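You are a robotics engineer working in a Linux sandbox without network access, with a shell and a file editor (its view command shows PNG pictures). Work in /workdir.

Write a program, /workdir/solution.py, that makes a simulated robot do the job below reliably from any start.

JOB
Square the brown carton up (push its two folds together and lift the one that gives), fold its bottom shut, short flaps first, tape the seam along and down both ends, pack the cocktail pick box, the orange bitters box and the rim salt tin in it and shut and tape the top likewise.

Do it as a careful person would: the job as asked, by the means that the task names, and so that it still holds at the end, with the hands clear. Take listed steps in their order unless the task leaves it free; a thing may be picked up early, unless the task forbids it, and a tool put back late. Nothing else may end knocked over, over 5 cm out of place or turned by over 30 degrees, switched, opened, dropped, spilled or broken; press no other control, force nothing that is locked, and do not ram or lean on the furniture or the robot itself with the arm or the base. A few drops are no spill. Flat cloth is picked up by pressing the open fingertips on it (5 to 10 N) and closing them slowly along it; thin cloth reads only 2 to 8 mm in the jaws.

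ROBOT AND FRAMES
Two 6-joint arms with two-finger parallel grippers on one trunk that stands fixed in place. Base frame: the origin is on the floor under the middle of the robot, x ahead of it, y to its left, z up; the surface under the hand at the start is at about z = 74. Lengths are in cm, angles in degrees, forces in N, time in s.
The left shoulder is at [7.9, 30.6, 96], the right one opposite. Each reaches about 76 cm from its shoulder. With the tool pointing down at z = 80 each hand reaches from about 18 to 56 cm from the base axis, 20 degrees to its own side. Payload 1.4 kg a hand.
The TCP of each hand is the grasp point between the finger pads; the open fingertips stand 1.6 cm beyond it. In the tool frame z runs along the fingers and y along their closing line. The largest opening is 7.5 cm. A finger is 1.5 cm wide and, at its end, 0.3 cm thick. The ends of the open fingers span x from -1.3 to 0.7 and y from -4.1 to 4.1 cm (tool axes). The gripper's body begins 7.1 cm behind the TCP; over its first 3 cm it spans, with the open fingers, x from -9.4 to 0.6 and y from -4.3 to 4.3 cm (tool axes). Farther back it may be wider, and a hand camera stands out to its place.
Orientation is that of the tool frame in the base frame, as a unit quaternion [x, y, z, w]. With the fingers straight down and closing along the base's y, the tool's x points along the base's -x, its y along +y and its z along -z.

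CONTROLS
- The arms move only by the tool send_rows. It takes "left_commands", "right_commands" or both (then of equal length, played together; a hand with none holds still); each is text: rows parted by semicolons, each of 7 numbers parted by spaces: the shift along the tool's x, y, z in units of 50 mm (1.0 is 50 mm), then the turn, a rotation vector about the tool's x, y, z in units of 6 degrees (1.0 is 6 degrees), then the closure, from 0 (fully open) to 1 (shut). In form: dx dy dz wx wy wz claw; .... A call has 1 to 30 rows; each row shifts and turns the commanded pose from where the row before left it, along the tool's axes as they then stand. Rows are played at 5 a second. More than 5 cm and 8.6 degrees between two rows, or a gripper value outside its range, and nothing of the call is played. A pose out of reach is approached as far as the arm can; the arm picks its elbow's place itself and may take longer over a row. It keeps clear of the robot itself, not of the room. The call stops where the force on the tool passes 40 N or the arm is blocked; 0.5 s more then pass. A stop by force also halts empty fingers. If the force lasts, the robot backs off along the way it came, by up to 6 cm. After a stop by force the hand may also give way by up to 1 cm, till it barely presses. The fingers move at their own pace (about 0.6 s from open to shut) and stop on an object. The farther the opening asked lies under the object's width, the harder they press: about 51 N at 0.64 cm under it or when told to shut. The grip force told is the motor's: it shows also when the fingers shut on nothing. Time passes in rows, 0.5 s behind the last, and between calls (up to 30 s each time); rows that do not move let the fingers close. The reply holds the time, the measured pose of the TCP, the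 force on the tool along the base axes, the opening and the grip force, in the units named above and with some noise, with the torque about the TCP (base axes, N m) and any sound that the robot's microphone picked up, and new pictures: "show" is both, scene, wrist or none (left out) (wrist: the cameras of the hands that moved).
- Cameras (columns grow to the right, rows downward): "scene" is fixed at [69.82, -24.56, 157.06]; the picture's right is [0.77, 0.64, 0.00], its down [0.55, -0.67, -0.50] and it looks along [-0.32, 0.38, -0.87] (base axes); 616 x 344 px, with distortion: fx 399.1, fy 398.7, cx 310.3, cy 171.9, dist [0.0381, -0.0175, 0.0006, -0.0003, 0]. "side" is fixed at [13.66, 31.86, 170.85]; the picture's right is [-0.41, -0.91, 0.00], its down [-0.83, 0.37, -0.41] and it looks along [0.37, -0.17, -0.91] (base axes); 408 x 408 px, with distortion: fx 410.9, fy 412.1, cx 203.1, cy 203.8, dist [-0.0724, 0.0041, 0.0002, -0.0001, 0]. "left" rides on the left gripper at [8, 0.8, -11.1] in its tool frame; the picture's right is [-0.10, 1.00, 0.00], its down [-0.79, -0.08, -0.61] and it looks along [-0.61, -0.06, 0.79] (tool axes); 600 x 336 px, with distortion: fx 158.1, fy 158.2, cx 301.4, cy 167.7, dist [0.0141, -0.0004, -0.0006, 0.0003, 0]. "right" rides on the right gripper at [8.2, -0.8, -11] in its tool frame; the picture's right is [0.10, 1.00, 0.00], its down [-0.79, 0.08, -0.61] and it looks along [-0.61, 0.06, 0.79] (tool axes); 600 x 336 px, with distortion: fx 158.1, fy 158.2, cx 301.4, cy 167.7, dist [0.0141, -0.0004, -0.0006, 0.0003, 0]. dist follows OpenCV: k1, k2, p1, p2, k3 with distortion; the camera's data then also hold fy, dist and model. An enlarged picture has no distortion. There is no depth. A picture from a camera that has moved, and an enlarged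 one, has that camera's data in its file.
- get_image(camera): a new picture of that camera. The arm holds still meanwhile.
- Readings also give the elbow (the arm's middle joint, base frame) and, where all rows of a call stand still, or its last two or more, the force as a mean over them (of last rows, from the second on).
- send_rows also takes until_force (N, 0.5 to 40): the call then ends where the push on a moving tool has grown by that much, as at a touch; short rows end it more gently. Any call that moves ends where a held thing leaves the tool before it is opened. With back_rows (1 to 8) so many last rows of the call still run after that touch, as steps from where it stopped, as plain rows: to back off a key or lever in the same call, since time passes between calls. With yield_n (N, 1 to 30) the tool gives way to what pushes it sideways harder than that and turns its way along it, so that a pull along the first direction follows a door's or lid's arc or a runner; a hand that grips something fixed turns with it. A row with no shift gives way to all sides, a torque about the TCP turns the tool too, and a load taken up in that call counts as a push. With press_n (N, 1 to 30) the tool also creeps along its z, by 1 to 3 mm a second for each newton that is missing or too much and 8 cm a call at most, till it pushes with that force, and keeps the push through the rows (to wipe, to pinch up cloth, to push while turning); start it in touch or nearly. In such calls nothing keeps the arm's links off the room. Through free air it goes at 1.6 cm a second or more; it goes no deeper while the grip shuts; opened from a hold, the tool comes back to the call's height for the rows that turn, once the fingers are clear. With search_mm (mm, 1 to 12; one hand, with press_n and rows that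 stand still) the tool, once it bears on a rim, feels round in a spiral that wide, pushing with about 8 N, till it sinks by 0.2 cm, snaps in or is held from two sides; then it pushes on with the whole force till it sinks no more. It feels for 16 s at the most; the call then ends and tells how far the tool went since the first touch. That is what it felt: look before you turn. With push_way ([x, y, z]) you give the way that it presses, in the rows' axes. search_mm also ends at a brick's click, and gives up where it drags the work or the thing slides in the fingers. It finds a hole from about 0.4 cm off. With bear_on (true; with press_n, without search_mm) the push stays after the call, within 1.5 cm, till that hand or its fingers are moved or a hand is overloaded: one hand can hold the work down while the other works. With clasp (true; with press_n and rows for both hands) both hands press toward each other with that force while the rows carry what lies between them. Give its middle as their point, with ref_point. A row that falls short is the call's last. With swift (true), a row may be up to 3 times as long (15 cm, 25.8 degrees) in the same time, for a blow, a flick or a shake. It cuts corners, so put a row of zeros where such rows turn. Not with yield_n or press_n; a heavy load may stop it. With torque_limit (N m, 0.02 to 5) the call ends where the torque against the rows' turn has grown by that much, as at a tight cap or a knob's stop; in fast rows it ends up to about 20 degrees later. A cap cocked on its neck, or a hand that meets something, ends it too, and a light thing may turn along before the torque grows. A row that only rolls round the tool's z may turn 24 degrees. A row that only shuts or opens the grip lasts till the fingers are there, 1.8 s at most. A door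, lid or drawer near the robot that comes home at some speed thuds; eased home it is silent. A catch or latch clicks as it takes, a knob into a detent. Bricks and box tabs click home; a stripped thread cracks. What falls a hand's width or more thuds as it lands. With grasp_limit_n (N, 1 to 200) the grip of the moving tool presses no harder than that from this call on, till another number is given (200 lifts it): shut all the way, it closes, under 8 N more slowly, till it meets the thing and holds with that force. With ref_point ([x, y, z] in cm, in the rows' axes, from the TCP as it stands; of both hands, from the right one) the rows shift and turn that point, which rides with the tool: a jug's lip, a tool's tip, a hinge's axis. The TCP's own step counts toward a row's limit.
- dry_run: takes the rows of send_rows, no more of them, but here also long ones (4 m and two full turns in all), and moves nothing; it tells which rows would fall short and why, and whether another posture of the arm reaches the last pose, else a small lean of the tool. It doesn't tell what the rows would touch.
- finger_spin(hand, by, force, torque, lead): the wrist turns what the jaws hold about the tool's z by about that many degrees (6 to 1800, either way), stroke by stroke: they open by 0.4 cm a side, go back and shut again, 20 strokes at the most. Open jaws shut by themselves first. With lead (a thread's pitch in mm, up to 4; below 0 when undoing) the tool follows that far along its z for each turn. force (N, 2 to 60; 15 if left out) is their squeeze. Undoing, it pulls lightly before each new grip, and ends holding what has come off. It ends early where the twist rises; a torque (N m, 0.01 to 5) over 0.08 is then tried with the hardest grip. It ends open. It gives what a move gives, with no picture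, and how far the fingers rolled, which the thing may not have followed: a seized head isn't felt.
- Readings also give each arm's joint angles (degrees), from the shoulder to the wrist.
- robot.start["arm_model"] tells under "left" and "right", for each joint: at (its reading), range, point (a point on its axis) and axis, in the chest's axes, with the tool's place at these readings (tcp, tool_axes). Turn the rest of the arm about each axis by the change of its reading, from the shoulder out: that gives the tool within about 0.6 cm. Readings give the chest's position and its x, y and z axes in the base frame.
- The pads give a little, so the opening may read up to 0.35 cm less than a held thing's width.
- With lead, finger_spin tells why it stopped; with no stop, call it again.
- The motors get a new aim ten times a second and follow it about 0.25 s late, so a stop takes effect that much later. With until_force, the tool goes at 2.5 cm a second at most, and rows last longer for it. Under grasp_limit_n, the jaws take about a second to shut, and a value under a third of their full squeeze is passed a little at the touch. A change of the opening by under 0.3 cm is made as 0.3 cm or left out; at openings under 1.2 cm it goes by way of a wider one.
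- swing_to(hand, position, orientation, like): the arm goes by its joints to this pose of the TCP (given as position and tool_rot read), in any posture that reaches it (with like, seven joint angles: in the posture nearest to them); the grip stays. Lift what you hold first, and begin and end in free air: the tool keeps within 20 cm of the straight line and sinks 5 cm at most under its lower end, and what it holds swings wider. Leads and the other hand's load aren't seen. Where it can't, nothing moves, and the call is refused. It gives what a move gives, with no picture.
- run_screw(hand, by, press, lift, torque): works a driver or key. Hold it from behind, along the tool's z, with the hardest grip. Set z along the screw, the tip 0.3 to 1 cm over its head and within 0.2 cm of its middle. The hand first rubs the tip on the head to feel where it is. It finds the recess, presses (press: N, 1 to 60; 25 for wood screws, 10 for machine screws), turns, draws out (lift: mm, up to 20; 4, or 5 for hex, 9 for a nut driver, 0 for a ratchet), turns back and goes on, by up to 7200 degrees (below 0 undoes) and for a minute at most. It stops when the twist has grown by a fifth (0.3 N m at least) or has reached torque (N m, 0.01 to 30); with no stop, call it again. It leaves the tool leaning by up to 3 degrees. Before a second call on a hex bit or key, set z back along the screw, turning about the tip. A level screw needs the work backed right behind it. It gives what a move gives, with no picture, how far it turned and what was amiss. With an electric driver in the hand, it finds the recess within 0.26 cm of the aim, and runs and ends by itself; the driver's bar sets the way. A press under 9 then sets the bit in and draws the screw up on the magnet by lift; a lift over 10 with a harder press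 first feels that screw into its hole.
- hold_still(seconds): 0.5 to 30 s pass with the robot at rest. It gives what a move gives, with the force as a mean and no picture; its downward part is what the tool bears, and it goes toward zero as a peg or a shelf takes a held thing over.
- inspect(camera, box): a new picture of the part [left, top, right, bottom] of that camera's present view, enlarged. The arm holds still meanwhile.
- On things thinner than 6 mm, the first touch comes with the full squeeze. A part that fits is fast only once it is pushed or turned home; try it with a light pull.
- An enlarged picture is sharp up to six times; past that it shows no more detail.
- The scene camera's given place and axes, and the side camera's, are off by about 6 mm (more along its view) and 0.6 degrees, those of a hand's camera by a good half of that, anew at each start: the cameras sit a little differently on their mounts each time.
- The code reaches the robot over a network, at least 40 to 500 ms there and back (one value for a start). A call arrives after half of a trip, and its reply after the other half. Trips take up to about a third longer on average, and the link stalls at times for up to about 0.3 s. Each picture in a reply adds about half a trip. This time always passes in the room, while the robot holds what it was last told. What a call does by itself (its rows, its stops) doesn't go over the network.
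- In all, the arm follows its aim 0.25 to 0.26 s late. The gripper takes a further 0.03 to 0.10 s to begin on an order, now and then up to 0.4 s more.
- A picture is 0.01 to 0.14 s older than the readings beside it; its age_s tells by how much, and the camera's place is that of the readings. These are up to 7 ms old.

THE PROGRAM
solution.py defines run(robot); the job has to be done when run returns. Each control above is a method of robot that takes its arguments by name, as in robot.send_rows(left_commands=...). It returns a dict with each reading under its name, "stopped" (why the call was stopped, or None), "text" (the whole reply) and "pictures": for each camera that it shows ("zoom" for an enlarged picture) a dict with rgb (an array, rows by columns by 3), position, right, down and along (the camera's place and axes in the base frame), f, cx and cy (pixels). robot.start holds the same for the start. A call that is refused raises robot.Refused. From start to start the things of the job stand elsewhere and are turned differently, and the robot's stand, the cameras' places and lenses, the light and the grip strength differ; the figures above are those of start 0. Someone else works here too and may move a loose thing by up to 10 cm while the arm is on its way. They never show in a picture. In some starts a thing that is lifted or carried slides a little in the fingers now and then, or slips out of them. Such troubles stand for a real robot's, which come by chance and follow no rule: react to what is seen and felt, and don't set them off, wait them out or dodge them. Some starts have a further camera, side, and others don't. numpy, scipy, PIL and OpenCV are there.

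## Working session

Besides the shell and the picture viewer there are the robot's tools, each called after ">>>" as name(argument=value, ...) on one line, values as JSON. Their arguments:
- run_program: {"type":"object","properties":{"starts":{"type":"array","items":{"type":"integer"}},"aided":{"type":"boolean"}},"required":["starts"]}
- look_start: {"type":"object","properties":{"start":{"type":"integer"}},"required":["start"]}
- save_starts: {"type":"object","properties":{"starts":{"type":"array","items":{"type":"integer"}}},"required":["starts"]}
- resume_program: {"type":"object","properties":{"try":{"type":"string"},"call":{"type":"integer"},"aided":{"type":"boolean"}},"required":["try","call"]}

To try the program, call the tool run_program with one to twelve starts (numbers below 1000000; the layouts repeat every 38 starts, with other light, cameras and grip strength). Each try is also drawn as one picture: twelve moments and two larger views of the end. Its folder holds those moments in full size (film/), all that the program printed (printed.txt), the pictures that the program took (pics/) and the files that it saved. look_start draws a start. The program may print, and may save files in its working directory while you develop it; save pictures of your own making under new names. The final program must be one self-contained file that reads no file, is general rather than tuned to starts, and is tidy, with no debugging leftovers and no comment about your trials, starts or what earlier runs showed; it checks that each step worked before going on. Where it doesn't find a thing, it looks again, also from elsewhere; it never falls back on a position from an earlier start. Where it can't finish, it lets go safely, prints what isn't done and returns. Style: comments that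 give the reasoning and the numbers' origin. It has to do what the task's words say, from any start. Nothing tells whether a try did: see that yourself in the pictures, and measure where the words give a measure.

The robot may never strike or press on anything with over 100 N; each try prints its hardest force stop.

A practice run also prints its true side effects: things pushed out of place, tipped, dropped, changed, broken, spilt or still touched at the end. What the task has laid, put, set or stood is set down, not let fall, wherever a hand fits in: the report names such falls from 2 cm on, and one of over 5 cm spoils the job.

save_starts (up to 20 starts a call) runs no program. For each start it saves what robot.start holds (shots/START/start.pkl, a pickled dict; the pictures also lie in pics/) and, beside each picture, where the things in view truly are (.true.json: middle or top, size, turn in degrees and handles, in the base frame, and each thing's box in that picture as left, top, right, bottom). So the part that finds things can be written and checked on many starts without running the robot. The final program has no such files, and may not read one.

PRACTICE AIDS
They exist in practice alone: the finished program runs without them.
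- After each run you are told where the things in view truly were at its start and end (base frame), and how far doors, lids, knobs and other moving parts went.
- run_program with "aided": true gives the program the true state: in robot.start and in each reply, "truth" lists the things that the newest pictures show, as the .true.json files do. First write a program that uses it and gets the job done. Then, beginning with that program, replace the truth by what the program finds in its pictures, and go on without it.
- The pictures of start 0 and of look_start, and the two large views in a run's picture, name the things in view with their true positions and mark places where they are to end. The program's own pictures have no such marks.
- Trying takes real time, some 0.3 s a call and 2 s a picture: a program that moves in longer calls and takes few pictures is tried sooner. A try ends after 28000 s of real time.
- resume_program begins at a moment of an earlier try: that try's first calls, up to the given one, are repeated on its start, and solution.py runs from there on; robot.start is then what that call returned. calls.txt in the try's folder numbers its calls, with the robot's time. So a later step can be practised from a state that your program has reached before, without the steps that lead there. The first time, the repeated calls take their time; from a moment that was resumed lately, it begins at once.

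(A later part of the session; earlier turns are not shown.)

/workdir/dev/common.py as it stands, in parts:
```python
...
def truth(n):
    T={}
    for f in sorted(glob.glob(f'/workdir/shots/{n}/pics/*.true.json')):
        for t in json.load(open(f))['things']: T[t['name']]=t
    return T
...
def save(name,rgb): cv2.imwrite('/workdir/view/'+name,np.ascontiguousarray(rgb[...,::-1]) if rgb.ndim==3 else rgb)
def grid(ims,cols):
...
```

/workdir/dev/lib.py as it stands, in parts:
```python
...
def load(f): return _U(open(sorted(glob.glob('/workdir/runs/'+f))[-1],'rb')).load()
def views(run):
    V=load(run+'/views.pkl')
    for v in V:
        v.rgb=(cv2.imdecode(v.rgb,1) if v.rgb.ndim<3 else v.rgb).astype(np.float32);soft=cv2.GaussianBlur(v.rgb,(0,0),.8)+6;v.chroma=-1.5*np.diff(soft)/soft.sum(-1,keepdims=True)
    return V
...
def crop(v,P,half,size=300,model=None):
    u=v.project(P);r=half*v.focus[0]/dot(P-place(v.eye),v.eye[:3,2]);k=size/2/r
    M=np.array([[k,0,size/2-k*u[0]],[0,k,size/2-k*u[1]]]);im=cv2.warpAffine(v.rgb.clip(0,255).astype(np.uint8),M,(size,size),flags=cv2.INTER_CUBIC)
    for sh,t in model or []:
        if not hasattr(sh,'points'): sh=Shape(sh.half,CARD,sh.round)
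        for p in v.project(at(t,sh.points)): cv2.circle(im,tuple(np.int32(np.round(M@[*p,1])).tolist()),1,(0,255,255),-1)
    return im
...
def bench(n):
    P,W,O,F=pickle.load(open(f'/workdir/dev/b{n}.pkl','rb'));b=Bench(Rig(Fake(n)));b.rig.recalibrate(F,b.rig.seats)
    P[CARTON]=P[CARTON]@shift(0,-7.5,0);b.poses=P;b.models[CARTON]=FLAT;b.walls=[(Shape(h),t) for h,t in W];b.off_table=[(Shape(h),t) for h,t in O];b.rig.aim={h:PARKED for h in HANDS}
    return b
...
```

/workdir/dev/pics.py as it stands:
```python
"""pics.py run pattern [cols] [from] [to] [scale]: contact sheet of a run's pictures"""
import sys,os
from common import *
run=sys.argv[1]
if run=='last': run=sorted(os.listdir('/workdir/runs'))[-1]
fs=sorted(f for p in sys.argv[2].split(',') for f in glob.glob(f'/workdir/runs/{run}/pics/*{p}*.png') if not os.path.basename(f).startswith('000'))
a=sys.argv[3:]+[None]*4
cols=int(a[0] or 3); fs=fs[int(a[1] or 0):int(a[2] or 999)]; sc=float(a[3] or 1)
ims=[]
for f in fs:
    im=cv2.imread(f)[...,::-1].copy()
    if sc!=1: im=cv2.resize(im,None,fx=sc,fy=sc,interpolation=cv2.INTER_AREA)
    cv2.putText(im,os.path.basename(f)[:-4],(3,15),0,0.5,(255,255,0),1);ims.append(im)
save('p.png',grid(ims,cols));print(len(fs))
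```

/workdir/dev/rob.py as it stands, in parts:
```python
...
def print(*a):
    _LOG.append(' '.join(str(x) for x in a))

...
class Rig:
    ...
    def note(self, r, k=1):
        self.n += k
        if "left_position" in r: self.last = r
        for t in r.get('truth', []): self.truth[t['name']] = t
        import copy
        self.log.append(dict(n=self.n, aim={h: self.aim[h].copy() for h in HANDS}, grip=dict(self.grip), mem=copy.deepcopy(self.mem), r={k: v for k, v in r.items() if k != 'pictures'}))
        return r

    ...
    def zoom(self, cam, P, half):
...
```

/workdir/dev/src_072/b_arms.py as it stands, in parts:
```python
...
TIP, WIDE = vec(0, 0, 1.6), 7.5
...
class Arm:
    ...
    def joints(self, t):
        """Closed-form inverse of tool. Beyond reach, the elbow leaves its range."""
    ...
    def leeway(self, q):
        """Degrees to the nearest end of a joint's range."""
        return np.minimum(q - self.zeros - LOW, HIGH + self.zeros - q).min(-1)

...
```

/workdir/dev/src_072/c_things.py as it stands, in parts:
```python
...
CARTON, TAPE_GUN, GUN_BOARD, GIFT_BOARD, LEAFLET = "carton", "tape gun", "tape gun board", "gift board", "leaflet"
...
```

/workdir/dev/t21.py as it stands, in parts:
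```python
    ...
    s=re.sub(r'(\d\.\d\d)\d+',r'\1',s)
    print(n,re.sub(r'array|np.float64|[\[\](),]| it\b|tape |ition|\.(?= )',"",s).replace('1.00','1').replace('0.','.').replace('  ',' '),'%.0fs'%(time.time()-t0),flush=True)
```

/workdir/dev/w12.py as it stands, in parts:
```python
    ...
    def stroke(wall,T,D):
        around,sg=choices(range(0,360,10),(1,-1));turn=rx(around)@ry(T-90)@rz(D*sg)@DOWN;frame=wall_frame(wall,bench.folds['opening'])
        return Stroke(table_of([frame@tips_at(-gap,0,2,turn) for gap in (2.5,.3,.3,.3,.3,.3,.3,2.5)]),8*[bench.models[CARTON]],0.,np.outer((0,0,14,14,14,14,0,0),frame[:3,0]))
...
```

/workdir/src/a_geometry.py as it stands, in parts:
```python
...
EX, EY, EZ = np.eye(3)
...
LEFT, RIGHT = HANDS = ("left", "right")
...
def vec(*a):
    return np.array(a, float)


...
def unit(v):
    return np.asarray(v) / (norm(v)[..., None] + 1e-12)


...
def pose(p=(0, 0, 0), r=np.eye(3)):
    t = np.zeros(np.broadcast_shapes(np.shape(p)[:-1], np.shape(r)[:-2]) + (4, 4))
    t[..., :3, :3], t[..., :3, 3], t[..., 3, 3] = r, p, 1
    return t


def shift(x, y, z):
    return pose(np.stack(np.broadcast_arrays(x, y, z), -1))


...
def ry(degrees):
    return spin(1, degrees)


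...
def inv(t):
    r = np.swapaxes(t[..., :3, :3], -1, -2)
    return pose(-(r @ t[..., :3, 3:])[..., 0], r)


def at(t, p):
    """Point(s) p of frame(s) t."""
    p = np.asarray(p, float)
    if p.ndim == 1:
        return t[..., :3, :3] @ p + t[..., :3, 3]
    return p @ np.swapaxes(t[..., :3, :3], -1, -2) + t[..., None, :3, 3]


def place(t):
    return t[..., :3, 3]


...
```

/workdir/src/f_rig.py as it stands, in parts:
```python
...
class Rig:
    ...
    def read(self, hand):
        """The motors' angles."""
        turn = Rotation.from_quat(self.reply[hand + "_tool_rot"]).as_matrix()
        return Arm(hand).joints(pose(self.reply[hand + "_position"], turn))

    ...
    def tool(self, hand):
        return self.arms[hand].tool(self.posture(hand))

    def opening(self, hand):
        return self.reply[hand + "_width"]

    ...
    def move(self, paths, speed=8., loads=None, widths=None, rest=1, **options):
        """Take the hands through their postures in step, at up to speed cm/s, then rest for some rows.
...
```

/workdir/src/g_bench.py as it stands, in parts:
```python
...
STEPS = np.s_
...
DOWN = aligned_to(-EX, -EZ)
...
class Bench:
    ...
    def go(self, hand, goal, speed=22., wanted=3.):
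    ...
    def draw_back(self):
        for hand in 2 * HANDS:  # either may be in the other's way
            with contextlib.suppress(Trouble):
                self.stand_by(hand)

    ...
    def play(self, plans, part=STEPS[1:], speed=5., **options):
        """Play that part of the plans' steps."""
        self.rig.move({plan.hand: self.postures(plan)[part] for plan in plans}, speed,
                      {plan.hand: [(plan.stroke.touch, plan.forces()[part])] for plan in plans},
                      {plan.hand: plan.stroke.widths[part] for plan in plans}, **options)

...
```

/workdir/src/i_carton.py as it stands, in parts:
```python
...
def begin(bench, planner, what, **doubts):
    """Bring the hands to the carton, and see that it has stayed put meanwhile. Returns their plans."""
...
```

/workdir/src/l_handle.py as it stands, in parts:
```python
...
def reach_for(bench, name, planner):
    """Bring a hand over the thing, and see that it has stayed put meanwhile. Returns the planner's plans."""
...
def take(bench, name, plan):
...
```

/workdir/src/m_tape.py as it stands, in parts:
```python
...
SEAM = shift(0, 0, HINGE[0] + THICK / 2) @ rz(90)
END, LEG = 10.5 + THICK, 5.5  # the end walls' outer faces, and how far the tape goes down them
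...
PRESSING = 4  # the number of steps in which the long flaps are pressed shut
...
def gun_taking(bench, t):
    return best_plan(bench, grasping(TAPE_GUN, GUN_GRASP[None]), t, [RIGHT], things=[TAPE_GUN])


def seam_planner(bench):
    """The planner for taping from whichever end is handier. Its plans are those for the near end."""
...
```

```bash
cd /workdir/dev; cat lib.py | head -70; sed -n 78,124p ../src/b_arms.py
```

```text
import glob as _g,os,sys,time
os.environ['OMP_NUM_THREADS']='1';os.environ['OPENBLAS_NUM_THREADS']='1'
from common import truth,start,save,grid,loadpic,ortho,pickle,json,glob
for _f in sorted(_g.glob('/workdir/src/*.py')): exec(compile(open(_f).read(),_f,'exec'))
np.set_printoptions(precision=2,suppress=True,linewidth=200)
class Fake:
    def __init__(s,n): s.start=start(n)
FLAT=moved(LYING,carton_model(2))
def trueposes(T):
    P={};T=dict(T)
    if 'red tape gun' in T: T['tape gun']=T['red tape gun']
    if 'brown carton back wall' in T:
        c=T['brown carton back wall'];a=c['axis'];yaw=T['brown carton']['yaw']+90 if 'brown carton' in T else angle(-a[1],-a[0])
        P[CARTON]=shift(*c['centre'][:2],74)@rz(yaw)@shift(0,7.5,0)
    for k in MODELS:
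        if k in T: P[k]=pose(T[k]['centre'])@rz(T[k]['yaw']+90*(k=='tape gun board'))
    return P
def show(v,model,others=(),sc=1.5,reach=.4):
    im=cv2.resize(v.rgb.clip(0,255).astype(np.uint8),None,fx=sc,fy=sc,interpolation=cv2.INTER_CUBIC)
    o=Outline(v,model,others);a=o.pixels.copy();o.match(reach)
    for p,q,f,s in zip(a,o.pixels,o.found,o.scale):
        ok=f and norm(p-q)/s<.2
        cv2.circle(im,tuple(np.int32((p+.5)*sc).tolist()),1,(0,255,0) if ok else (255,0,255),-1)
    return im
class _U(pickle.Unpickler):
    def persistent_load(s,k): return globals().get(k)
def load(f): return _U(open(sorted(glob.glob('/workdir/runs/'+f))[-1],'rb')).load()
def views(run):
    V=load(run+'/views.pkl')
    for v in V:
        v.rgb=(cv2.imdecode(v.rgb,1) if v.rgb.ndim<3 else v.rgb).astype(np.float32);soft=cv2.GaussianBlur(v.rgb,(0,0),.8)+6;v.chroma=-1.5*np.diff(soft)/soft.sum(-1,keepdims=True)
    return V
def note(*a): print(*a)
def sv(n):
    D,poses,faults,seats,T,E=pickle.load(open(f'/tmp/sv{n}.pkl','rb'));V=[]
    for d in D: v=View.__new__(View);v.__dict__.update(d);v.stance={h:s[::2] for h,s in v.stance.items()};V.append(v)
    b=Bench(Rig(Fake(n%38)));b.rig.recalibrate({h:np.delete(f,12) for h,f in faults.items()},seats);b.poses=poses;b.models[CARTON]=FLAT
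    return b,V,T,E
def crop(v,P,half,size=300,model=None):
    u=v.project(P);r=half*v.focus[0]/dot(P-place(v.eye),v.eye[:3,2]);k=size/2/r
    M=np.array([[k,0,size/2-k*u[0]],[0,k,size/2-k*u[1]]]);im=cv2.warpAffine(v.rgb.clip(0,255).astype(np.uint8),M,(size,size),flags=cv2.INTER_CUBIC)
    for sh,t in model or []:
        if not hasattr(sh,'points'): sh=Shape(sh.half,CARD,sh.round)
        for p in v.project(at(t,sh.points)): cv2.circle(im,tuple(np.int32(np.round(M@[*p,1])).tolist()),1,(0,255,255),-1)
    return im
ALL=sorted(int(f[14:-4]) for f in glob.glob("/workdir/dev/b[0-9]*.pkl"))
def bench(n):
    P,W,O,F=pickle.load(open(f'/workdir/dev/b{n}.pkl','rb'));b=Bench(Rig(Fake(n)));b.rig.recalibrate(F,b.rig.seats)
    P[CARTON]=P[CARTON]@shift(0,-7.5,0);b.poses=P;b.models[CARTON]=FLAT;b.walls=[(Shape(h),t) for h,t in W];b.off_table=[(Shape(h),t) for h,t in O];b.rig.aim={h:PARKED for h in HANDS}
    return b
class Dummy:
    def hold_still(s,**k): pass
def dry(n):
    """bench whose moves only update the aims"""
    global look
    b=bench(n);r=b.rig;r.robot=Dummy();set_carton(b,b.poses[CARTON]@LYING)
    def move(paths,speed=8,loads=None,widths=None,rest=1,**o):
        for h,q in paths.items(): r.aim[h]=np.array(q)[-1];r.width[h]=float(np.ravel((widths or {}).get(h,r.width[h]))[-1])
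    r.move=move;r.opening=lambda h:r.width[h];r.posture=lambda h:r.aim[h]
    G=globals();G['look']=lambda *a,**k:None;G['locate']=G['feel_gun']=G['look'];G['holds']=lambda *a:True
    return b
def top(b,extra=(),plans=(),sc=3.2):
    im=np.full((int(130*sc),int(160*sc),3),255,np.uint8)
    P=lambda p:np.int32(np.stack([(80-p[...,1])*sc,(105-p[...,0])*sc],-1))
    def draw(model,c):
        for sh,t in model:
            if sh.round: pts=np.array([(sh.half[0]*cos(a),sh.half[0]*sin(a),z*sh.half[2]) for a in range(0,360,20) for z in (-1,1)])
            else: pts=np.array(list(itertools.product((-1,1),repeat=3)))*sh.half
            cv2.polylines(im,[cv2.convexHull(P(at(t,pts)))],True,c,1)
    draw(TRUNK,(0,0,0));draw(b.walls,(0,0,255));draw(b.off_table,(0,160,0));draw(b.solids(),(180,100,0));draw(extra,(255,0,0))
    def misreading(self, q):
        """True angles less read ones, for an empty hand."""
        weights = [(link, point, weight * EZ) for link, point, weight in WEIGHTS]
        return self.zeros - self.flex * self.torques(q, weights)


def beads(a, b, count):
    return list(np.linspace(a, b, count))


# The arm as balls (x, y, z, radius) in the frames of its links, measured from pictures.
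ARM_BALLS = [np.array(balls) for balls in (
    [(0, 0, -7, 3.8), (1, 0, -1, 4.8)],
    beads((0, 0, 6, 3.4), (0, 0, 21, 3.4), 5) + [(0, 0, 26.4, 4.8)],
    [(-4.5, 0, 3, 4.6)] + beads((-6, 0, 8, 3.3), (-6, 0, 20, 3.3), 4) + [(-6, 0, 24.5, 4.5)],
    [(-3.5, 0, 3.5, 3.6), (-6.8, 0, 7.4, 3.7)])]
# In the tool's frame: the wrist, the gripper's body with its camera, and one finger from its
# tip to its heel, with y counted from its inner face.
WRIST = [(-4.4, 0, -16.6, 3.6), (-4.4, 0, -12.6, 3.6)]
PALM = ([(x, y, -8.4, 1.9) for x in (-7.8, -4.4, -1) for y in (-2.9, 0, 2.9)]
        + beads((1.5, 0, -11.5, 1), (5.5, 0, -11.5, 1), 3) + [(8.6, 0, -11.8, 1.5)])
FINGER = np.array([(0, .15, 1.2, .45), (-.3, .3, .2, .6), (-.3, .5, -1.2, .85), (-1.7, .5, -1, .8),
                   (-.5, .9, -3, 1.1), (-3.4, 1, -2.6, 1.2), (-.9, 1.4, -5.3, 1.5),
                   (-4.4, 1.4, -4.6, 1.6), (-6.4, 1.2, -3.9, 1.3), (-8.4, 1.2, -4.5, 1.3)])
PARTS = ARM_BALLS + [WRIST, PALM, FINGER, FINGER * (1, -1, 1, 1)]
PART_OF = np.repeat(range(len(PARTS)), [len(part) for part in PARTS])
RADII, HAND = np.concatenate(PARTS)[:, 3], np.concatenate(PARTS[4:])
NOTHING = np.zeros((0, 4))


def hand_balls(width):
    side = (1. * (PART_OF == 6) - (PART_OF == 7))[PART_OF >= 4]
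    return HAND[:, :3] + np.multiply.outer(width, side)[..., None] / 2 * EY


class Body:
    """An arm with its jaws at some width and, as balls in the tool's frame, what it carries."""

    def __init__(self, arm, width=0., cargo=NOTHING):
        self.arm, self.hand, self.cargo = arm, hand_balls(width), cargo[:, :3]
        self.radii = np.concatenate([RADII, cargo[:, 3]])
        self.part = np.concatenate([PART_OF, np.full(len(cargo), 8)])

    def balls(self, q):
        frames = self.arm.links(q)
        return np.concatenate([at(frame, balls[:, :3]) for frame, balls in zip(frames, ARM_BALLS)]
                              + [at(frames[6], self.hand), at(frames[6], self.cargo)], -2)
```

```bash
cd /workdir/dev; cat > V <<'E'
#!/usr/bin/env python3
"""V run from to [half]: crops round the carton of the views taken in those calls"""
import sys;sys.path.insert(0,'/workdir/dev')
from lib import *
V=load(sys.argv[1]+'/views.pkl');R=[tuple(map(int,a.split('-'))) for a in sys.argv[2].split(',')];V=[v for v in V if any(r[0]<=v.call<=r[-1] for r in R)];ims=[];P=None
for v in V:
    v.rgb=cv2.imdecode(v.rgb,1).astype(np.float32);W=[t['centre'] for k,t in v.truth.items() if 'wall' in k or k=='brown carton']
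    if W: P=np.mean(W,0)
    fixed=v.camera in('scene','side')
    if not fixed and len(sys.argv)<5: continue
    im=crop(v,P,float(sys.argv[3]),400) if fixed else cv2.resize(np.uint8(v.rgb[:,132:468]),(400,400));cv2.putText(im,'%d %s'%(v.call,v.camera),(3,15),0,.5,(255,255,0),1);ims.append(im)
save('p.png',grid(ims,min(len(ims),4)))
E
chmod +x V; ./V 075_start31 586-589 22 1
```

```text
(no output)
```

View /workdir/view/p.png

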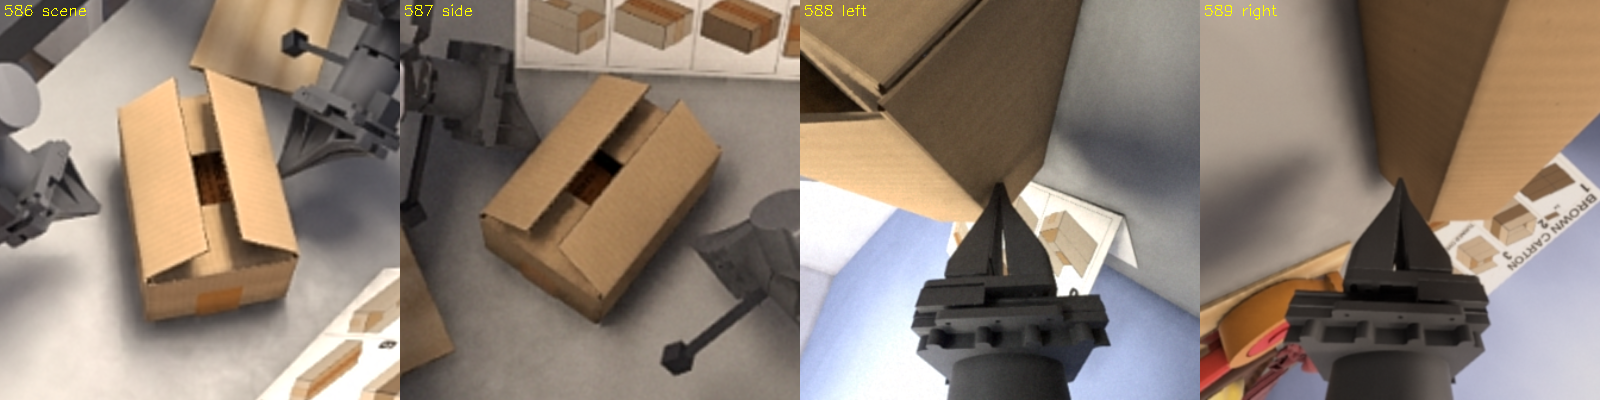

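```bash
cd /workdir/dev; cat > t39.py <<'E'
from lib import *
np.set_printoptions(precision=1)
def frame(r):
    T={t['name'][13:]:t for t in r.get('truth',[]) if t['name'].startswith('brown carton')}
    if not('left wall' in T and 'right wall' in T): return None,T
    l,rr=T['left wall'],T['right wall'];c=(vec(*l['centre'])+rr['centre'])/2;y=unit(vec(*l['centre'])-rr['centre']);z=EZ;z=unit(z-y*(y@z));return pose(c,np.column_stack([np.cross(y,z),y,z])),T
for d in sorted(glob.glob('/workdir/runs/%s*'%sys.argv[1])):
    calls,_=pickle.load(open(d+'/calls.pkl','rb'));b=load(d.split('/')[-1]+'/end.pkl');R={n:r for n,k,r in calls}
    L=open(d+'/log.txt').read().split('== s8')[-1].split(' fold it ')
    if len(L)<4: continue
    ns=[int(l.split()[0]) for l in L[3].split('\n') if ' follow ' in l]
    print(d[14:])
    for n in [ns[0]-1]+ns[:3]+ns[-1:]:
        K,T=frame(R[n]);b.rig.reply=R[n]
        if K is None: continue
        h=max(HANDS,key=b.rig.opening);t=inv(K)@b.rig.tool(h);w=b.rig.opening(h)
        tips=at(t,TIP+np.outer((-1,1),EY)*w/2);tips=tips[np.argsort(np.abs(tips[:,0]))]
        print(' ',n,h[0],*tips,'z',t[:3,2],'x',t[:3,0],np.int32(R[n][h+'_ft_force']@K[:3,:3]),[round(T[k+' top flap']['now']) for k in('left','right','front','back') if k+' top flap' in T])
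E
python3 t39.py 075
```

```text
075_start21
  508 r [-5.3  7.1  7.4] [-9.2  6.4  7.4] z [ 0.2 -0.9 -0.4] x [-0.1  0.4 -0.9] [0 1 1] [72, 89, 0, 0]
  509 r [-4.2  6.9  4. ] [-8.1  6.2  4. ] z [ 0.2 -0.9 -0.4] x [-0.   0.3 -0.9] [-2  6 13] [110, 89, 3, 0]
  510 r [-4.2  7.   4. ] [-8.1  6.2  3.9] z [ 0.2 -0.9 -0.3] x [-0.   0.3 -0.9] [-1  3 11] [110, 89, 11, 0]
  511 r [-4.2  7.   4. ] [-8.1  6.2  3.9] z [ 0.2 -0.9 -0.4] x [-0.   0.3 -0.9] [-4  5 12] [110, 89, 21, 0]
  517 r [-4.6  6.9  3.8] [-8.6  6.3  3.8] z [ 0.2 -0.9 -0.3] x [-0.   0.3 -0.9] [ 0  5 15] [110, 95, 91, 0]
075_start26
  531 l [-4.   7.1  6.9] [-8.   7.1  6.9] z [-0.  -0.9 -0.5] x [ 0.  -0.5  0.9] [ 1  0 -1] [72, 88, 1, 0]
  532 l [-3.2  7.2  5.9] [-7.2  7.2  5.9] z [ 0.  -0.9 -0.4] x [-0.  -0.4  0.9] [-10   8  24] [79, 88, 1, 0]
  533 l [-3.3  7.2  5.9] [-7.2  7.2  5.8] z [ 0.  -0.9 -0.4] x [-0.  -0.4  0.9] [-11   8  30] [79, 88, 4, 0]
  534 l [-3.4  7.5  5.7] [-7.4  7.5  5.5] z [ 0.  -0.9 -0.4] x [-0.  -0.4  0.9] [-9  5 33] [80, 88, 16, 0]
  535 l [-3.6  7.6  5.4] [-7.5  7.7  5.2] z [-0.  -0.9 -0.4] x [-0.1 -0.4  0.9] [-12   4  36] [90, 88, 59, 0]
075_start27
075_start29
  548 l [-5.   7.3  6.9] [-9.   7.4  6.9] z [-0.  -0.9 -0.4] x [-0.  -0.4  0.9] [0 1 0] [70, 92, 0, 0]
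  549 l [-4.7  7.5  6.5] [-8.6  7.4  6.5] z [ 0.  -1.  -0.2] x [ 0.  -0.2  1. ] [-12   4  28] [72, 92, 1, 0]
  550 l [-4.8  7.5  6.3] [-8.7  7.4  6.3] z [ 0.  -1.  -0.2] x [-0.  -0.2  1. ] [-13   2  34] [72, 88, 1, 0]
  550 l [-4.8  7.5  6.3] [-8.7  7.4  6.3] z [ 0.  -1.  -0.2] x [-0.  -0.2  1. ] [-13   2  34] [72, 88, 1, 0]
075_start30
  509 l [5.  7.5 6.9] [9.  7.5 6.9] z [ 0.  -0.9 -0.5] x [ 0.  -0.5  0.9] [ 2  1 -1] [73, 87, 1, 0]
  510 l [4.8 7.5 6. ] [8.8 7.6 5.9] z [ 0.  -0.9 -0.4] x [ 0.  -0.4  0.9] [ 2  8 21] [85, 87, 1, 0]
  511 l [4.7 7.5 5.8] [8.6 7.7 5.7] z [ 0.  -0.9 -0.4] x [ 0.1 -0.4  0.9] [ 4  6 24] [86, 87, 1, 9]
  512 l [4.6 7.5 5.4] [8.5 7.6 5.2] z [ 0.  -0.9 -0.4] x [ 0.1 -0.4  0.9] [10  5 28] [89, 88, 1, 19]
  513 l [4.5 7.5 5.1] [8.4 7.7 4.9] z [ 0.  -0.9 -0.4] x [ 0.1 -0.4  0.9] [ 8  3 32] [90, 88, 1, 27]
075_start31
  528 r [-5.5  7.   7.1] [-9.5  6.4  7. ] z [ 0.2 -0.9 -0.4] x [-0.   0.4 -0.9] [0 1 0] [71, 92, 0, 0]
  529 r [-4.4  7.   4. ] [-8.3  6.3  3.9] z [ 0.2 -0.9 -0.3] x [-0.   0.3 -0.9] [-3  2 10] [110, 91, 2, 0]
  530 r [-4.3  6.9  4. ] [-8.3  6.2  3.9] z [ 0.2 -0.9 -0.3] x [-0.   0.3 -0.9] [-1 -1  8] [110, 91, 11, 0]
  531 r [-4.3  7.   3.9] [-8.2  6.3  3.8] z [ 0.2 -0.9 -0.3] x [-0.   0.3 -0.9] [-5  0 10] [110, 91, 22, 0]
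  537 r [-4.8  7.   3.6] [-8.7  6.4  3.5] z [ 0.1 -0.9 -0.4] x [-0.   0.4 -0.9] [ 0  0 12] [110, 95, 91, 0]
```

```bash
cd /workdir/dev; grep -h "felt" ../runs/075_start*/log.txt | cut -d' ' -f1,3,4 | tr '\n' ';'; echo; for s in 29:416:462 31:396:442 ; do IFS=: read n a b <<< $s; echo == $n; ./G 075_start$n 400 | awk -v a=$a -v b=$b '$1+0>=a && $1+0<=b' | sed -E 's/ W [0-9]+ b [-0-9 ]+ t .*//' | cut -c1-185 | head -60; done; grep -h packed ../runs/075_start*/log.txt | cut -c1-100
```

```text
77 left -0.13;77 right -0.05;78 left -0.21;78 right -0.19;78 left -0.13;78 right -0.09;79 left -0.10;79 right 0.09;80 left -0.02;80 right 0.00;97 left -0.03;97 right 0.01;
== 29
416 look [8.3] [-0. 0.] 92.99 [] 0.4 |C 48.8 8.9 79.2 y -93.0 t 90
416 packed cocktail pick box [0.4 0.3 0.1] 0.88 65 -0.4
416 == s6 pack the orange bitters box 1044s cpu 66
416 fetch orange bitters box -1 0.48 (([0., 4., 0.]), (30.00))
416 take orange bitters box 0.63 left
422 locate orange bitters box 0.65 1 -0.5
427 MISHAP Blocked('stopped in row 17 (left hand): the held thing left the tool; the commanded pose is now the measured one') drive:806 < move:787 < go:1007 < set_down:2014 < transfer:2
435 locate orange bitters box 0.72 3 -1.2
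439 look [7.8] [-0.1 0.1] 93.15 [] 0.4 |C 48.8 8.9 79.2 y -93.0 t 90
439 take orange bitters box 0.48 left
445 locate orange bitters box 0.85 1 -0.1
454 look [8.2] [0.1 0.1] 92.89 [] 0.4 |C 48.8 8.9 79.2 y -93.0 t 90
455 |C 48.8 8.9 79.2 y -93.0 t 90
457 |C 48.8 8.9 79.2 y -93.0 t 90
462 look [8.5] [ 0. -0.] 93.06 [] 0.4 |C 48.8 8.9 79.2 y -93.0 t 90
462 packed orange bitters box [ 0.1 -0.1 -1.8] 0.86 66 -0.2
462 == s7 pack the rim salt tin 1137s cpu 75
462 take rim salt tin 0.65 left
== 31
396 look [7.2] [-0. -0.] 92.17 [] 0.2 |C 37.2 12.6 79.2 y 27.0 t 90
396 packed cocktail pick box [ 0.2 -0.2 0.1] 0.98 41 -0.3
396 == s6 pack the orange bitters box 977s cpu 65
396 take orange bitters box 0.45 left
403 locate orange bitters box 0.90 1 0.0
407 MISHAP Blocked('stopped in row 8 (left hand): the held thing left the tool; the commanded pose is now the measured one') drive:806 < move:787 < take:1993 < put_in:2282
415 locate orange bitters box 0.74 3 -1.0
419 look [7.4] [-0.1 -0. ] 92.99 [] 0.1 |C 37.2 12.6 79.2 y 27.0 t 90
419 take orange bitters box 0.44 left
425 locate orange bitters box 0.91 1 0.1
434 look [7.1] [0.2 0.1] 91.68 [] 0.3 |C 37.2 12.6 79.2 y 27.0 t 90
435 |C 37.2 12.6 79.2 y 27.0 t 90
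437 |C 37.2 12.6 79.2 y 27.0 t 90
442 look [7.3] [ 0. -0.] 91.70 [] 0.3 |C 37.2 12.6 79.2 y 27.0 t 90
442 packed orange bitters box [-0.1 -0.1 -0.5] 0.71 72 -0.8
442 == s7 pack the rim salt tin 1049s cpu 68
442 take rim salt tin 0.65 left
398 packed cocktail pick box [ 0.2 -0.4 -1.4] 0.91 52 err [0.5 0.2 0. ] 0.1
422 packed orange bitters box [-0.  -0.1 -0.3] 0.83 58 err [0.6 0.3 0. ] -0.7
447 packed rim salt tin [ 0.3 -0.2  0.1] 0.58 21 err [0.5 0.2 0. ] -43.2
403 packed cocktail pick box [0.2 0.2 0.3] 0.72 55 err [ 1.8 -0.1  0. ] 0.4
446 packed orange bitters box [ 0.  -0.2 -0.7] 0.79 81 err [ 1.6 -0.3  0. ] 0.5
471 packed rim salt tin [ 0.5 -0.3 -0.3] 0.57 29 err [ 1.7 -0.1  0. ] 69.1
424 packed cocktail pick box [ 0.1 -0.5 -1.7] 0.82 46 err [-0.7 -0.3  0. ] -1.1
447 packed orange bitters box [-0.5 -0.3 -0.5] 0.73 67 err [-0.7 -0.2  0. ] -1.3
473 packed rim salt tin [ 0.4 -0.3 -0. ] 0.50 12 err [-0.3  0.   0. ] 43.2
416 packed cocktail pick box [0.4 0.3 0.1] 0.88 65 err [0.3 0.1 0. ] -0.4
462 packed orange bitters box [ 0.1 -0.1 -1.8] 0.86 66 err [0.4 0.  0. ] -0.2
487 packed rim salt tin [ 0.6 -0.3  1.9] 0.50 12 err [ 0.4 -0.1  0. ] -85.5
380 packed cocktail pick box [ 0.5  0.2 -0.3] 0.98 65 err [-0.1  0.4  0. ] -0.7
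423 packed orange bitters box [-0.1  0.2  0.6] 0.61 41 err [-0.3  0.4  0. ] 1.0
449 packed rim salt tin [ 0.3 -0.  -0.4] 0.44 23 err [-0.2  0.4  0. ] -86.9
396 packed cocktail pick box [ 0.2 -0.2  0.1] 0.98 41 err [ 0.  -0.1  0. ] -0.3
442 packed orange bitters box [-0.1 -0.1 -0.5] 0.71 72 err [ 0.1 -0.1  0. ] -0.8
467 packed rim salt tin [ 0.  -0.5  0.2] 0.52 16 err [0.1 0.  0. ] 24.1
```

```bash
cd /workdir/dev; cat B; cat > w13.py <<'E'
def main(bench):
    rig=bench.rig;rig.reply=SPY.start
    rest, = reach_for(bench, TAPE_GUN, lambda t: gun_taking(bench, t)); take(bench, TAPE_GUN, rest)
    plans = begin(bench, seam_planner(bench), "tape it")
    bench.play(plans, STEPS[:PRESSING], speed=4)
    g=plans[1];S=g.frames[0]@SEAM;base=g.frames[0]@g.tools[PRESSING+1];arm=rig.arms[RIGHT]
    def to(pts,speed=4):
        q=[arm.joints(pose(S[:3,:3]@(dx,0,z+LEG))@base) for dx,z,f in pts]
        rig.move({RIGHT:q},speed,{RIGHT:[(g.stroke.touch,np.array([S[:3,0]*f for *_,f in pts]))]})
        note(pts[-1],at(inv(S)@rig.tool(RIGHT),g.stroke.touch),np.int32(rig.reply['right_ft_force']@S[:3,:3]))
    to([(-.5,-5.5,0),(0,-5.5,4)],3)
    for z in np.arange(-5,-.9,.5): to([(0,z,4)])
    to([(-3,-1,0),(-3,-5.5,0)])
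    zoom(bench,'scene',place(S)-10*S[:3,0],9)
    note('rising')
    to([(-3,-7.5,0),(-1.2,-7,0),(-.5,-6.4,0),(0,-5.5,4)],3)
    for z in np.arange(-4.5,-.9,1): to([(0,z,4)])
    to([(-3,-1,0),(-3,-5.5,0)])
    note('orig fast')
    to([(-.5,-5.5,0),(0,-5.5,4)],3)
    to([(0,-4.5,4)]);to([(0,-1,4)])
    to([(-3,-1,0),(-3,-5.5,0)])
    note('rising fast')
    to([(-3,-7.5,0),(-1.2,-7,0),(-.5,-6.4,0),(0,-5.5,4)],3)
    to([(0,-4.5,4)]);to([(0,-1,4)])
    to([(-3,-1,0),(-3,-5.5,0)])
E
./B w13.py 075_start21 at658
```

```text
#!/usr/bin/env python3
"""B exp.py [run checkpoint]: src + hook + exp -> solution.py"""
import sys,glob,base64
s=''.join(open(f).read() for f in sorted(glob.glob('/workdir/src/*.py')))+open('/workdir/dev/hook.py').read()
state,call=None,0
if len(sys.argv)>2:
    f=sorted(glob.glob(f'/workdir/runs/{sys.argv[2]}*/cp_{sys.argv[3]}_*.pkl'))[-1];state=base64.b64encode(open(f,'rb').read());call=int(f[:-4].split('_')[-1]);print(f)
s+=f'STATE={state!r}\nCALL={call}\nFROM={(sys.argv[3] if state else None)!r}\n'+open('/workdir/dev/'+sys.argv[1]).read()
compile(s,'s','exec');open('/workdir/solution.py','w').write(s)
/workdir/runs/075_start21/cp_at658_658.pkl
```

>>> resume_program(try="075_start21", call=658, aided=true)

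```text
start 21: the program ran to its end; ended at 1460 s after 43 calls; force stops 0; side effects: carton back top is still touched; carton front top is still touched; tape gun is still touched; picture: runs/076_start21/film.png
truly, at the start (base frame, cm): brown carton middle [34.8, 12.3, 74.2], turned -90.0 degrees; cocktail pick box middle [43.9, 40.0, 76.0], turned -80.0 degrees; brown carton inside top [30.3, 12.3, 81.8], turned -90.0 degrees; orange bitters box middle [52.8, 41.5, 76.9], turned -80.0 degrees; rim salt tin middle [34.7, 38.4, 76.8], turned -80.0 degrees; brown carton back bottom flap middle [25.9, -2.7, 75.1], turned to 0.0 degrees (shut 90.0, open 0.0); brown carton back wall middle [34.8, -2.7, 75.1], turned to 178.0 degrees (shut 90.0, open 0.0); brown carton front bottom flap middle [25.9, 12.3, 74.2], turned to 0.0 degrees (shut 90.0, open 0.0); brown carton left bottom flap middle [26.3, 15.3, 74.8], turned to 0.0 degrees (shut 90.0, open 0.0); brown carton left wall middle [34.8, 15.3, 74.8], turned to 2.0 degrees (shut 90.0, open 0.0); brown carton back top flap middle [43.7, -2.7, 75.1], turned to 0.0 degrees (shut 90.0, open 0.0); brown carton front top flap middle [43.7, 12.3, 74.2], turned to 0.0 degrees (shut 90.0, open 0.0); brown carton left top flap middle [43.3, 15.3, 74.8], turned to 0.0 degrees (shut 90.0, open 0.0); red tape gun middle [37.3, -28.9, 77.8], turned 0.0 degrees; tape gun board middle [37.8, -29.2, 74.4], turned -90.0 degrees; gift board middle [43.4, 39.9, 74.4], turned -80.0 degrees
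truly, at the end (base frame, cm): brown carton middle [44.9, 16.0, 79.2], turned -12.0 degrees; orange bitters box middle [41.1, 8.9, 76.7], turned -19.0 degrees; brown carton front top flap middle [44.1, 12.3, 84.3], turned to 90.3 degrees (shut 90.0, open 0.0); brown carton back top flap middle [43.1, 4.6, 84.3], turned to 90.3 degrees (shut 90.0, open 0.0); brown carton left top flap middle [36.9, 10.1, 83.9], turned to 90.0 degrees (shut 90.0, open 0.0); brown carton right top flap middle [50.3, 6.8, 83.9], turned to 90.0 degrees (shut 90.0, open 0.0); red tape gun middle [65.1, 3.8, 92.4], turned 170.0 degrees; brown carton back wall middle [42.3, 0.9, 79.2], turned to 92.5 degrees (shut 90.0, open 0.0); brown carton left wall middle [33.2, 10.7, 79.2], turned to 87.5 degrees (shut 90.0, open 0.0); brown carton left bottom flap middle [36.9, 10.1, 74.5], turned to 89.7 degrees (shut 90.0, open 0.0); brown carton right wall middle [54.1, 6.2, 79.2], turned to 87.5 degrees (shut 90.0, open 0.0); carton leaflet middle [76.8, 4.8, 87.3], turned -90.0 degrees; gift board middle [43.4, 39.9, 74.4], turned -80.0 degrees; tape gun board middle [37.8, -29.2, 74.4], turned -90.0 degrees
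truly, parts that move: brown carton back bottom flap turns from 90 (shut) to 0 (open) degrees: 0 at the start, 0 to 90.4 on the way, 90 at the end; brown carton back wall turns from 90 (shut) to 0 (open) degrees: 178 at the start, 45 to 178 on the way, 92.5 at the end; brown carton front bottom flap turns from 90 (shut) to 0 (open) degrees: 0 at the start, 0 to 90.4 on the way, 90 at the end; brown carton left bottom flap turns from 90 (shut) to 0 (open) degrees: 0 at the start, 0 to 154.4 on the way, 89.7 at the end; brown carton left wall turns from 90 (shut) to 0 (open) degrees: 2 at the start, 2 to 135 on the way, 87.5 at the end; brown carton back top flap turns from 90 (shut) to 0 (open) degrees: 0 at the start, -5.3 to 90.3 on the way, 90.3 at the end; brown carton front top flap turns from 90 (shut) to 0 (open) degrees: 0 at the start, 0 to 90.8 on the way, 90.3 at the end; brown carton left top flap turns from 90 (shut) to 0 (open) degrees: 0 at the start, 0 to 120.7 on the way, 90 at the end
```

```bash
cd /workdir/dev; sed -E 's/np.float64//' ../runs/076_start21/log.txt | tail -n +4 | cut -c1-90
```

```text
673 look [8.1] [-0.  0.] 92.38 [] err [0.6 0.3 0. ] 0.7 |C 44.9 16.0 79.2 y -12.0 t 90 W 8
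675    heard rip
675 (0, -5.5, 4) [-11.5   0.5  -5.6] [-9 -2 -3]
676 (0, (-5.0), 4) [-11.5   0.5  -5.2] [-7 -1 -4]
677 (0, (-4.5), 4) [-11.5   0.5  -4.8] [-4  0 -5]
678    heard snap, rip
678 (0, (-4.0), 4) [-11.4   0.5  -4.1] [-9 -3 -4]
679 (0, (-3.5), 4) [-11.4   0.5  -3.8] [-7 -1 -4]
680    heard rip
680 (0, (-3.0), 4) [-11.5   0.5  -3.3] [-3 -1 -5]
681 (0, (-2.5), 4) [-11.4   0.5  -2.8] [-4  0 -6]
682 (0, (-2.0), 4) [-11.4   0.5  -2.2] [-6 -1 -5]
683 (0, (-1.5), 4) [-11.4   0.5  -1.8] [-4  0 -6]
684    heard rip
684 (0, (-1.0), 4) [-11.4   0.4  -1.2] [-4  0 -5]
685    heard snap
685 (-3, -5.5, 0) [-14.8   0.5  -4.9] [ 0  0 -2]
687 rising
688    heard rip
688 (0, -5.5, 4) [-11.4   0.5  -5.5] [-7 -1 -5]
689    heard snap, rip
689 (0, (-4.5), 4) [-11.4   0.4  -4.6] [-4  0 -5]
690 (0, (-3.5), 4) [-11.5   0.5  -3.8] [-3  0 -6]
691    heard rip
691 (0, (-2.5), 4) [-11.4   0.5  -2.8] [-5  0 -5]
692 (0, (-1.5), 4) [-11.4   0.5  -1.8] [-4  0 -5]
693    heard snap
693 (-3, -5.5, 0) [-14.8   0.5  -5.2] [-3 -1 -4]
693 orig fast
694    heard rip
694 (0, -5.5, 4) [-11.4   0.6  -5.4] [-10  -4  -5]
695    heard snap, rip
695 (0, -4.5, 4) [-11.4   0.5  -4.5] [-7 -1 -4]
696    heard rip
696 (0, -1, 4) [-11.4   0.5  -1.3] [-3  0 -6]
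697    heard rip, snap
697 (-3, -5.5, 0) [-14.8   0.6  -4.9] [-1  0 -3]
697 rising fast
698    heard rip
698 (0, -5.5, 4) [-11.4   0.7  -5.7] [-8 -2 -4]
699 (0, -4.5, 4) [-11.4   0.6  -4.9] [-4  0 -6]
700    heard snap, rip
700 (0, -1, 4) [-11.4   0.5  -1.2] [-2  1 -6]
701    heard snap
701 (-3, -5.5, 0) [-14.8   0.6  -5. ] [ 0  0 -3]
```

```bash
cd /workdir/dev; cat > w14.py <<'E'
def main(bench):
    rig=bench.rig;rig.reply=SPY.start
    bench.draw_back()
    zoom(bench,'side',vec(72,4.8,87.3),26)
    arm=rig.arms[RIGHT]
    for y in (12,-4):
        t=shift(50,y,100)@ry(-100)@DOWN
        q=arm.joints(t);note(q,arm.leeway(q))
        if arm.leeway(q)>3:
            bench.go(RIGHT,q);SPY.inspect(camera=RIGHT,box=[170,20,430,240])
E
./B w14.py 075_start21 at658
```

```text
/workdir/runs/075_start21/cp_at658_658.pkl
```

>>> resume_program(try="075_start21", call=658)

```text
start 21: the program ran to its end; ended at 1385 s after 8 calls; force stops 0; side effects: carton back top is still touched; picture: runs/077_start21/film.png
truly, at the start (base frame, cm): brown carton middle [34.8, 12.3, 74.2], turned -90.0 degrees; cocktail pick box middle [43.9, 40.0, 76.0], turned -80.0 degrees; brown carton inside top [30.3, 12.3, 81.8], turned -90.0 degrees; orange bitters box middle [52.8, 41.5, 76.9], turned -80.0 degrees; rim salt tin middle [34.7, 38.4, 76.8], turned -80.0 degrees; brown carton back bottom flap middle [25.9, -2.7, 75.1], turned to 0.0 degrees (shut 90.0, open 0.0); brown carton back wall middle [34.8, -2.7, 75.1], turned to 178.0 degrees (shut 90.0, open 0.0); brown carton front bottom flap middle [25.9, 12.3, 74.2], turned to 0.0 degrees (shut 90.0, open 0.0); brown carton left bottom flap middle [26.3, 15.3, 74.8], turned to 0.0 degrees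 (shut 90.0, open 0.0); brown carton left wall middle [34.8, 15.3, 74.8], turned to 2.0 degrees (shut 90.0, open 0.0); brown carton back top flap middle [43.7, -2.7, 75.1], turned to 0.0 degrees (shut 90.0, open 0.0); brown carton front top flap middle [43.7, 12.3, 74.2], turned to 0.0 degrees (shut 90.0, open 0.0); brown carton left top flap middle [43.3, 15.3, 74.8], turned to 0.0 degrees (shut 90.0, open 0.0); red tape gun middle [37.3, -28.9, 77.8], turned 0.0 degrees; tape gun board middle [37.8, -29.2, 74.4], turned -90.0 degrees; gift board middle [43.4, 39.9, 74.4], turned -80.0 degrees
truly, at the end (base frame, cm): brown carton middle [43.5, 8.0, 86.3], turned -8.0 degrees; cocktail pick box middle [45.7, -1.7, 76.7], turned -10.0 degrees; orange bitters box middle [40.5, 2.8, 80.0], turned -12.0 degrees; rim salt tin middle [36.2, -0.3, 77.7], turned -147.0 degrees; brown carton front top flap middle [42.5, 1.7, 91.1], turned to 52.9 degrees (shut 90.0, open 0.0); brown carton right top flap middle [49.3, -2.1, 86.4], turned to 88.4 degrees (shut 90.0, open 0.0); brown carton back top flap middle [41.9, -7.3, 86.6], turned to 37.1 degrees (shut 90.0, open 0.0); brown carton right wall middle [53.4, -0.1, 82.4], turned to 87.5 degrees (shut 90.0, open 0.0); brown carton left top flap middle [35.7, 0.1, 86.5], turned to 88.8 degrees (shut 90.0, open 0.0); brown carton back wall middle [42.2, -5.1, 78.4], turned to 92.5 degrees (shut 90.0, open 0.0); brown carton left wall middle [32.3, 3.0, 82.4], turned to 87.5 degrees (shut 90.0, open 0.0); red tape gun middle [36.8, -28.1, 77.8], turned 63.0 degrees; carton leaflet middle [76.8, 4.8, 87.3], turned -90.0 degrees; tape gun board middle [37.8, -29.2, 74.4], turned -90.0 degrees; gift board middle [43.4, 39.9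, 74.4], turned -80.0 degrees
truly, parts that move: brown carton back bottom flap turns from 90 (shut) to 0 (open) degrees: 0 at the start, 0 to 0 on the way, 0 at the end; brown carton back wall turns from 90 (shut) to 0 (open) degrees: 178 at the start, 92.5 to 178 on the way, 92.5 at the end; brown carton front bottom flap turns from 90 (shut) to 0 (open) degrees: 0 at the start, 0 to 90 on the way, 90 at the end; brown carton left bottom flap turns from 90 (shut) to 0 (open) degrees: 0 at the start, 0 to 89.7 on the way, 89.7 at the end; brown carton left wall turns from 90 (shut) to 0 (open) degrees: 2 at the start, 2 to 87.5 on the way, 87.5 at the end; brown carton back top flap turns from 90 (shut) to 0 (open) degrees: 0 at the start, 0 to 53.2 on the way, 37.1 at the end; brown carton front top flap turns from 90 (shut) to 0 (open) degrees: 0 at the start, 0 to 53.3 on the way, 52.9 at the end; brown carton left top flap turns from 90 (shut) to 0 (open) degrees: 0 at the start, 0 to 88.8 on the way, 88.8 at the end
```

```bash
cd /workdir/dev; python3 pics.py last zoom 3 0 9 0.7; cat ../runs/077*/log.txt
```

```text
3
662 [ 57.2  49.   88.6 -63.6 -56.3 -13. ] 25.61
664 [ 43.9  28.2 126.6 -76.9 -43.3  -8. ] 12.23
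```

View /workdir/view/p.png

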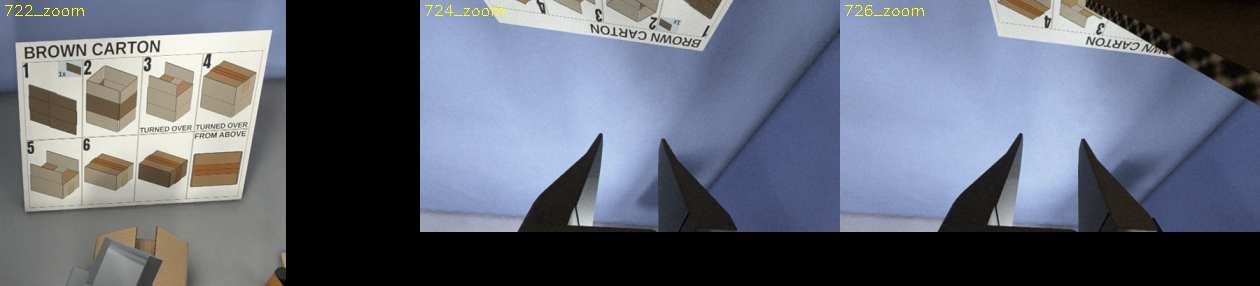

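```bash
cd /workdir/dev; python3 - <<'E'
from PIL import Image
im=Image.open('/workdir/runs/077_start21/pics/722_zoom.png');print(im.size)
im.crop((30,70,390,300)).resize((1440,920),Image.LANCZOS).save('/workdir/view/p.png')
E
./C 077_start21 658 666
```

```text
(408, 408)
659 27.5,18.1,103.0 F0,0,-1 35.7,-35.0,81.4 F0,0,0 C  y t W- 
660 27.5,18.1,103.0 F0,-1,-1 22.8,-12.7,103.2 F0,-1,-1 C  y t W- 
663 27.5,18.1,103.0 F-1,-1,-1 51.3,11.7,100.4 F0,-1,1 C  y t W- 
665 27.5,18.1,103.0 F0,-1,-1 51.2,-4.2,100.3 F1,2,-1 C  y t W- 
```

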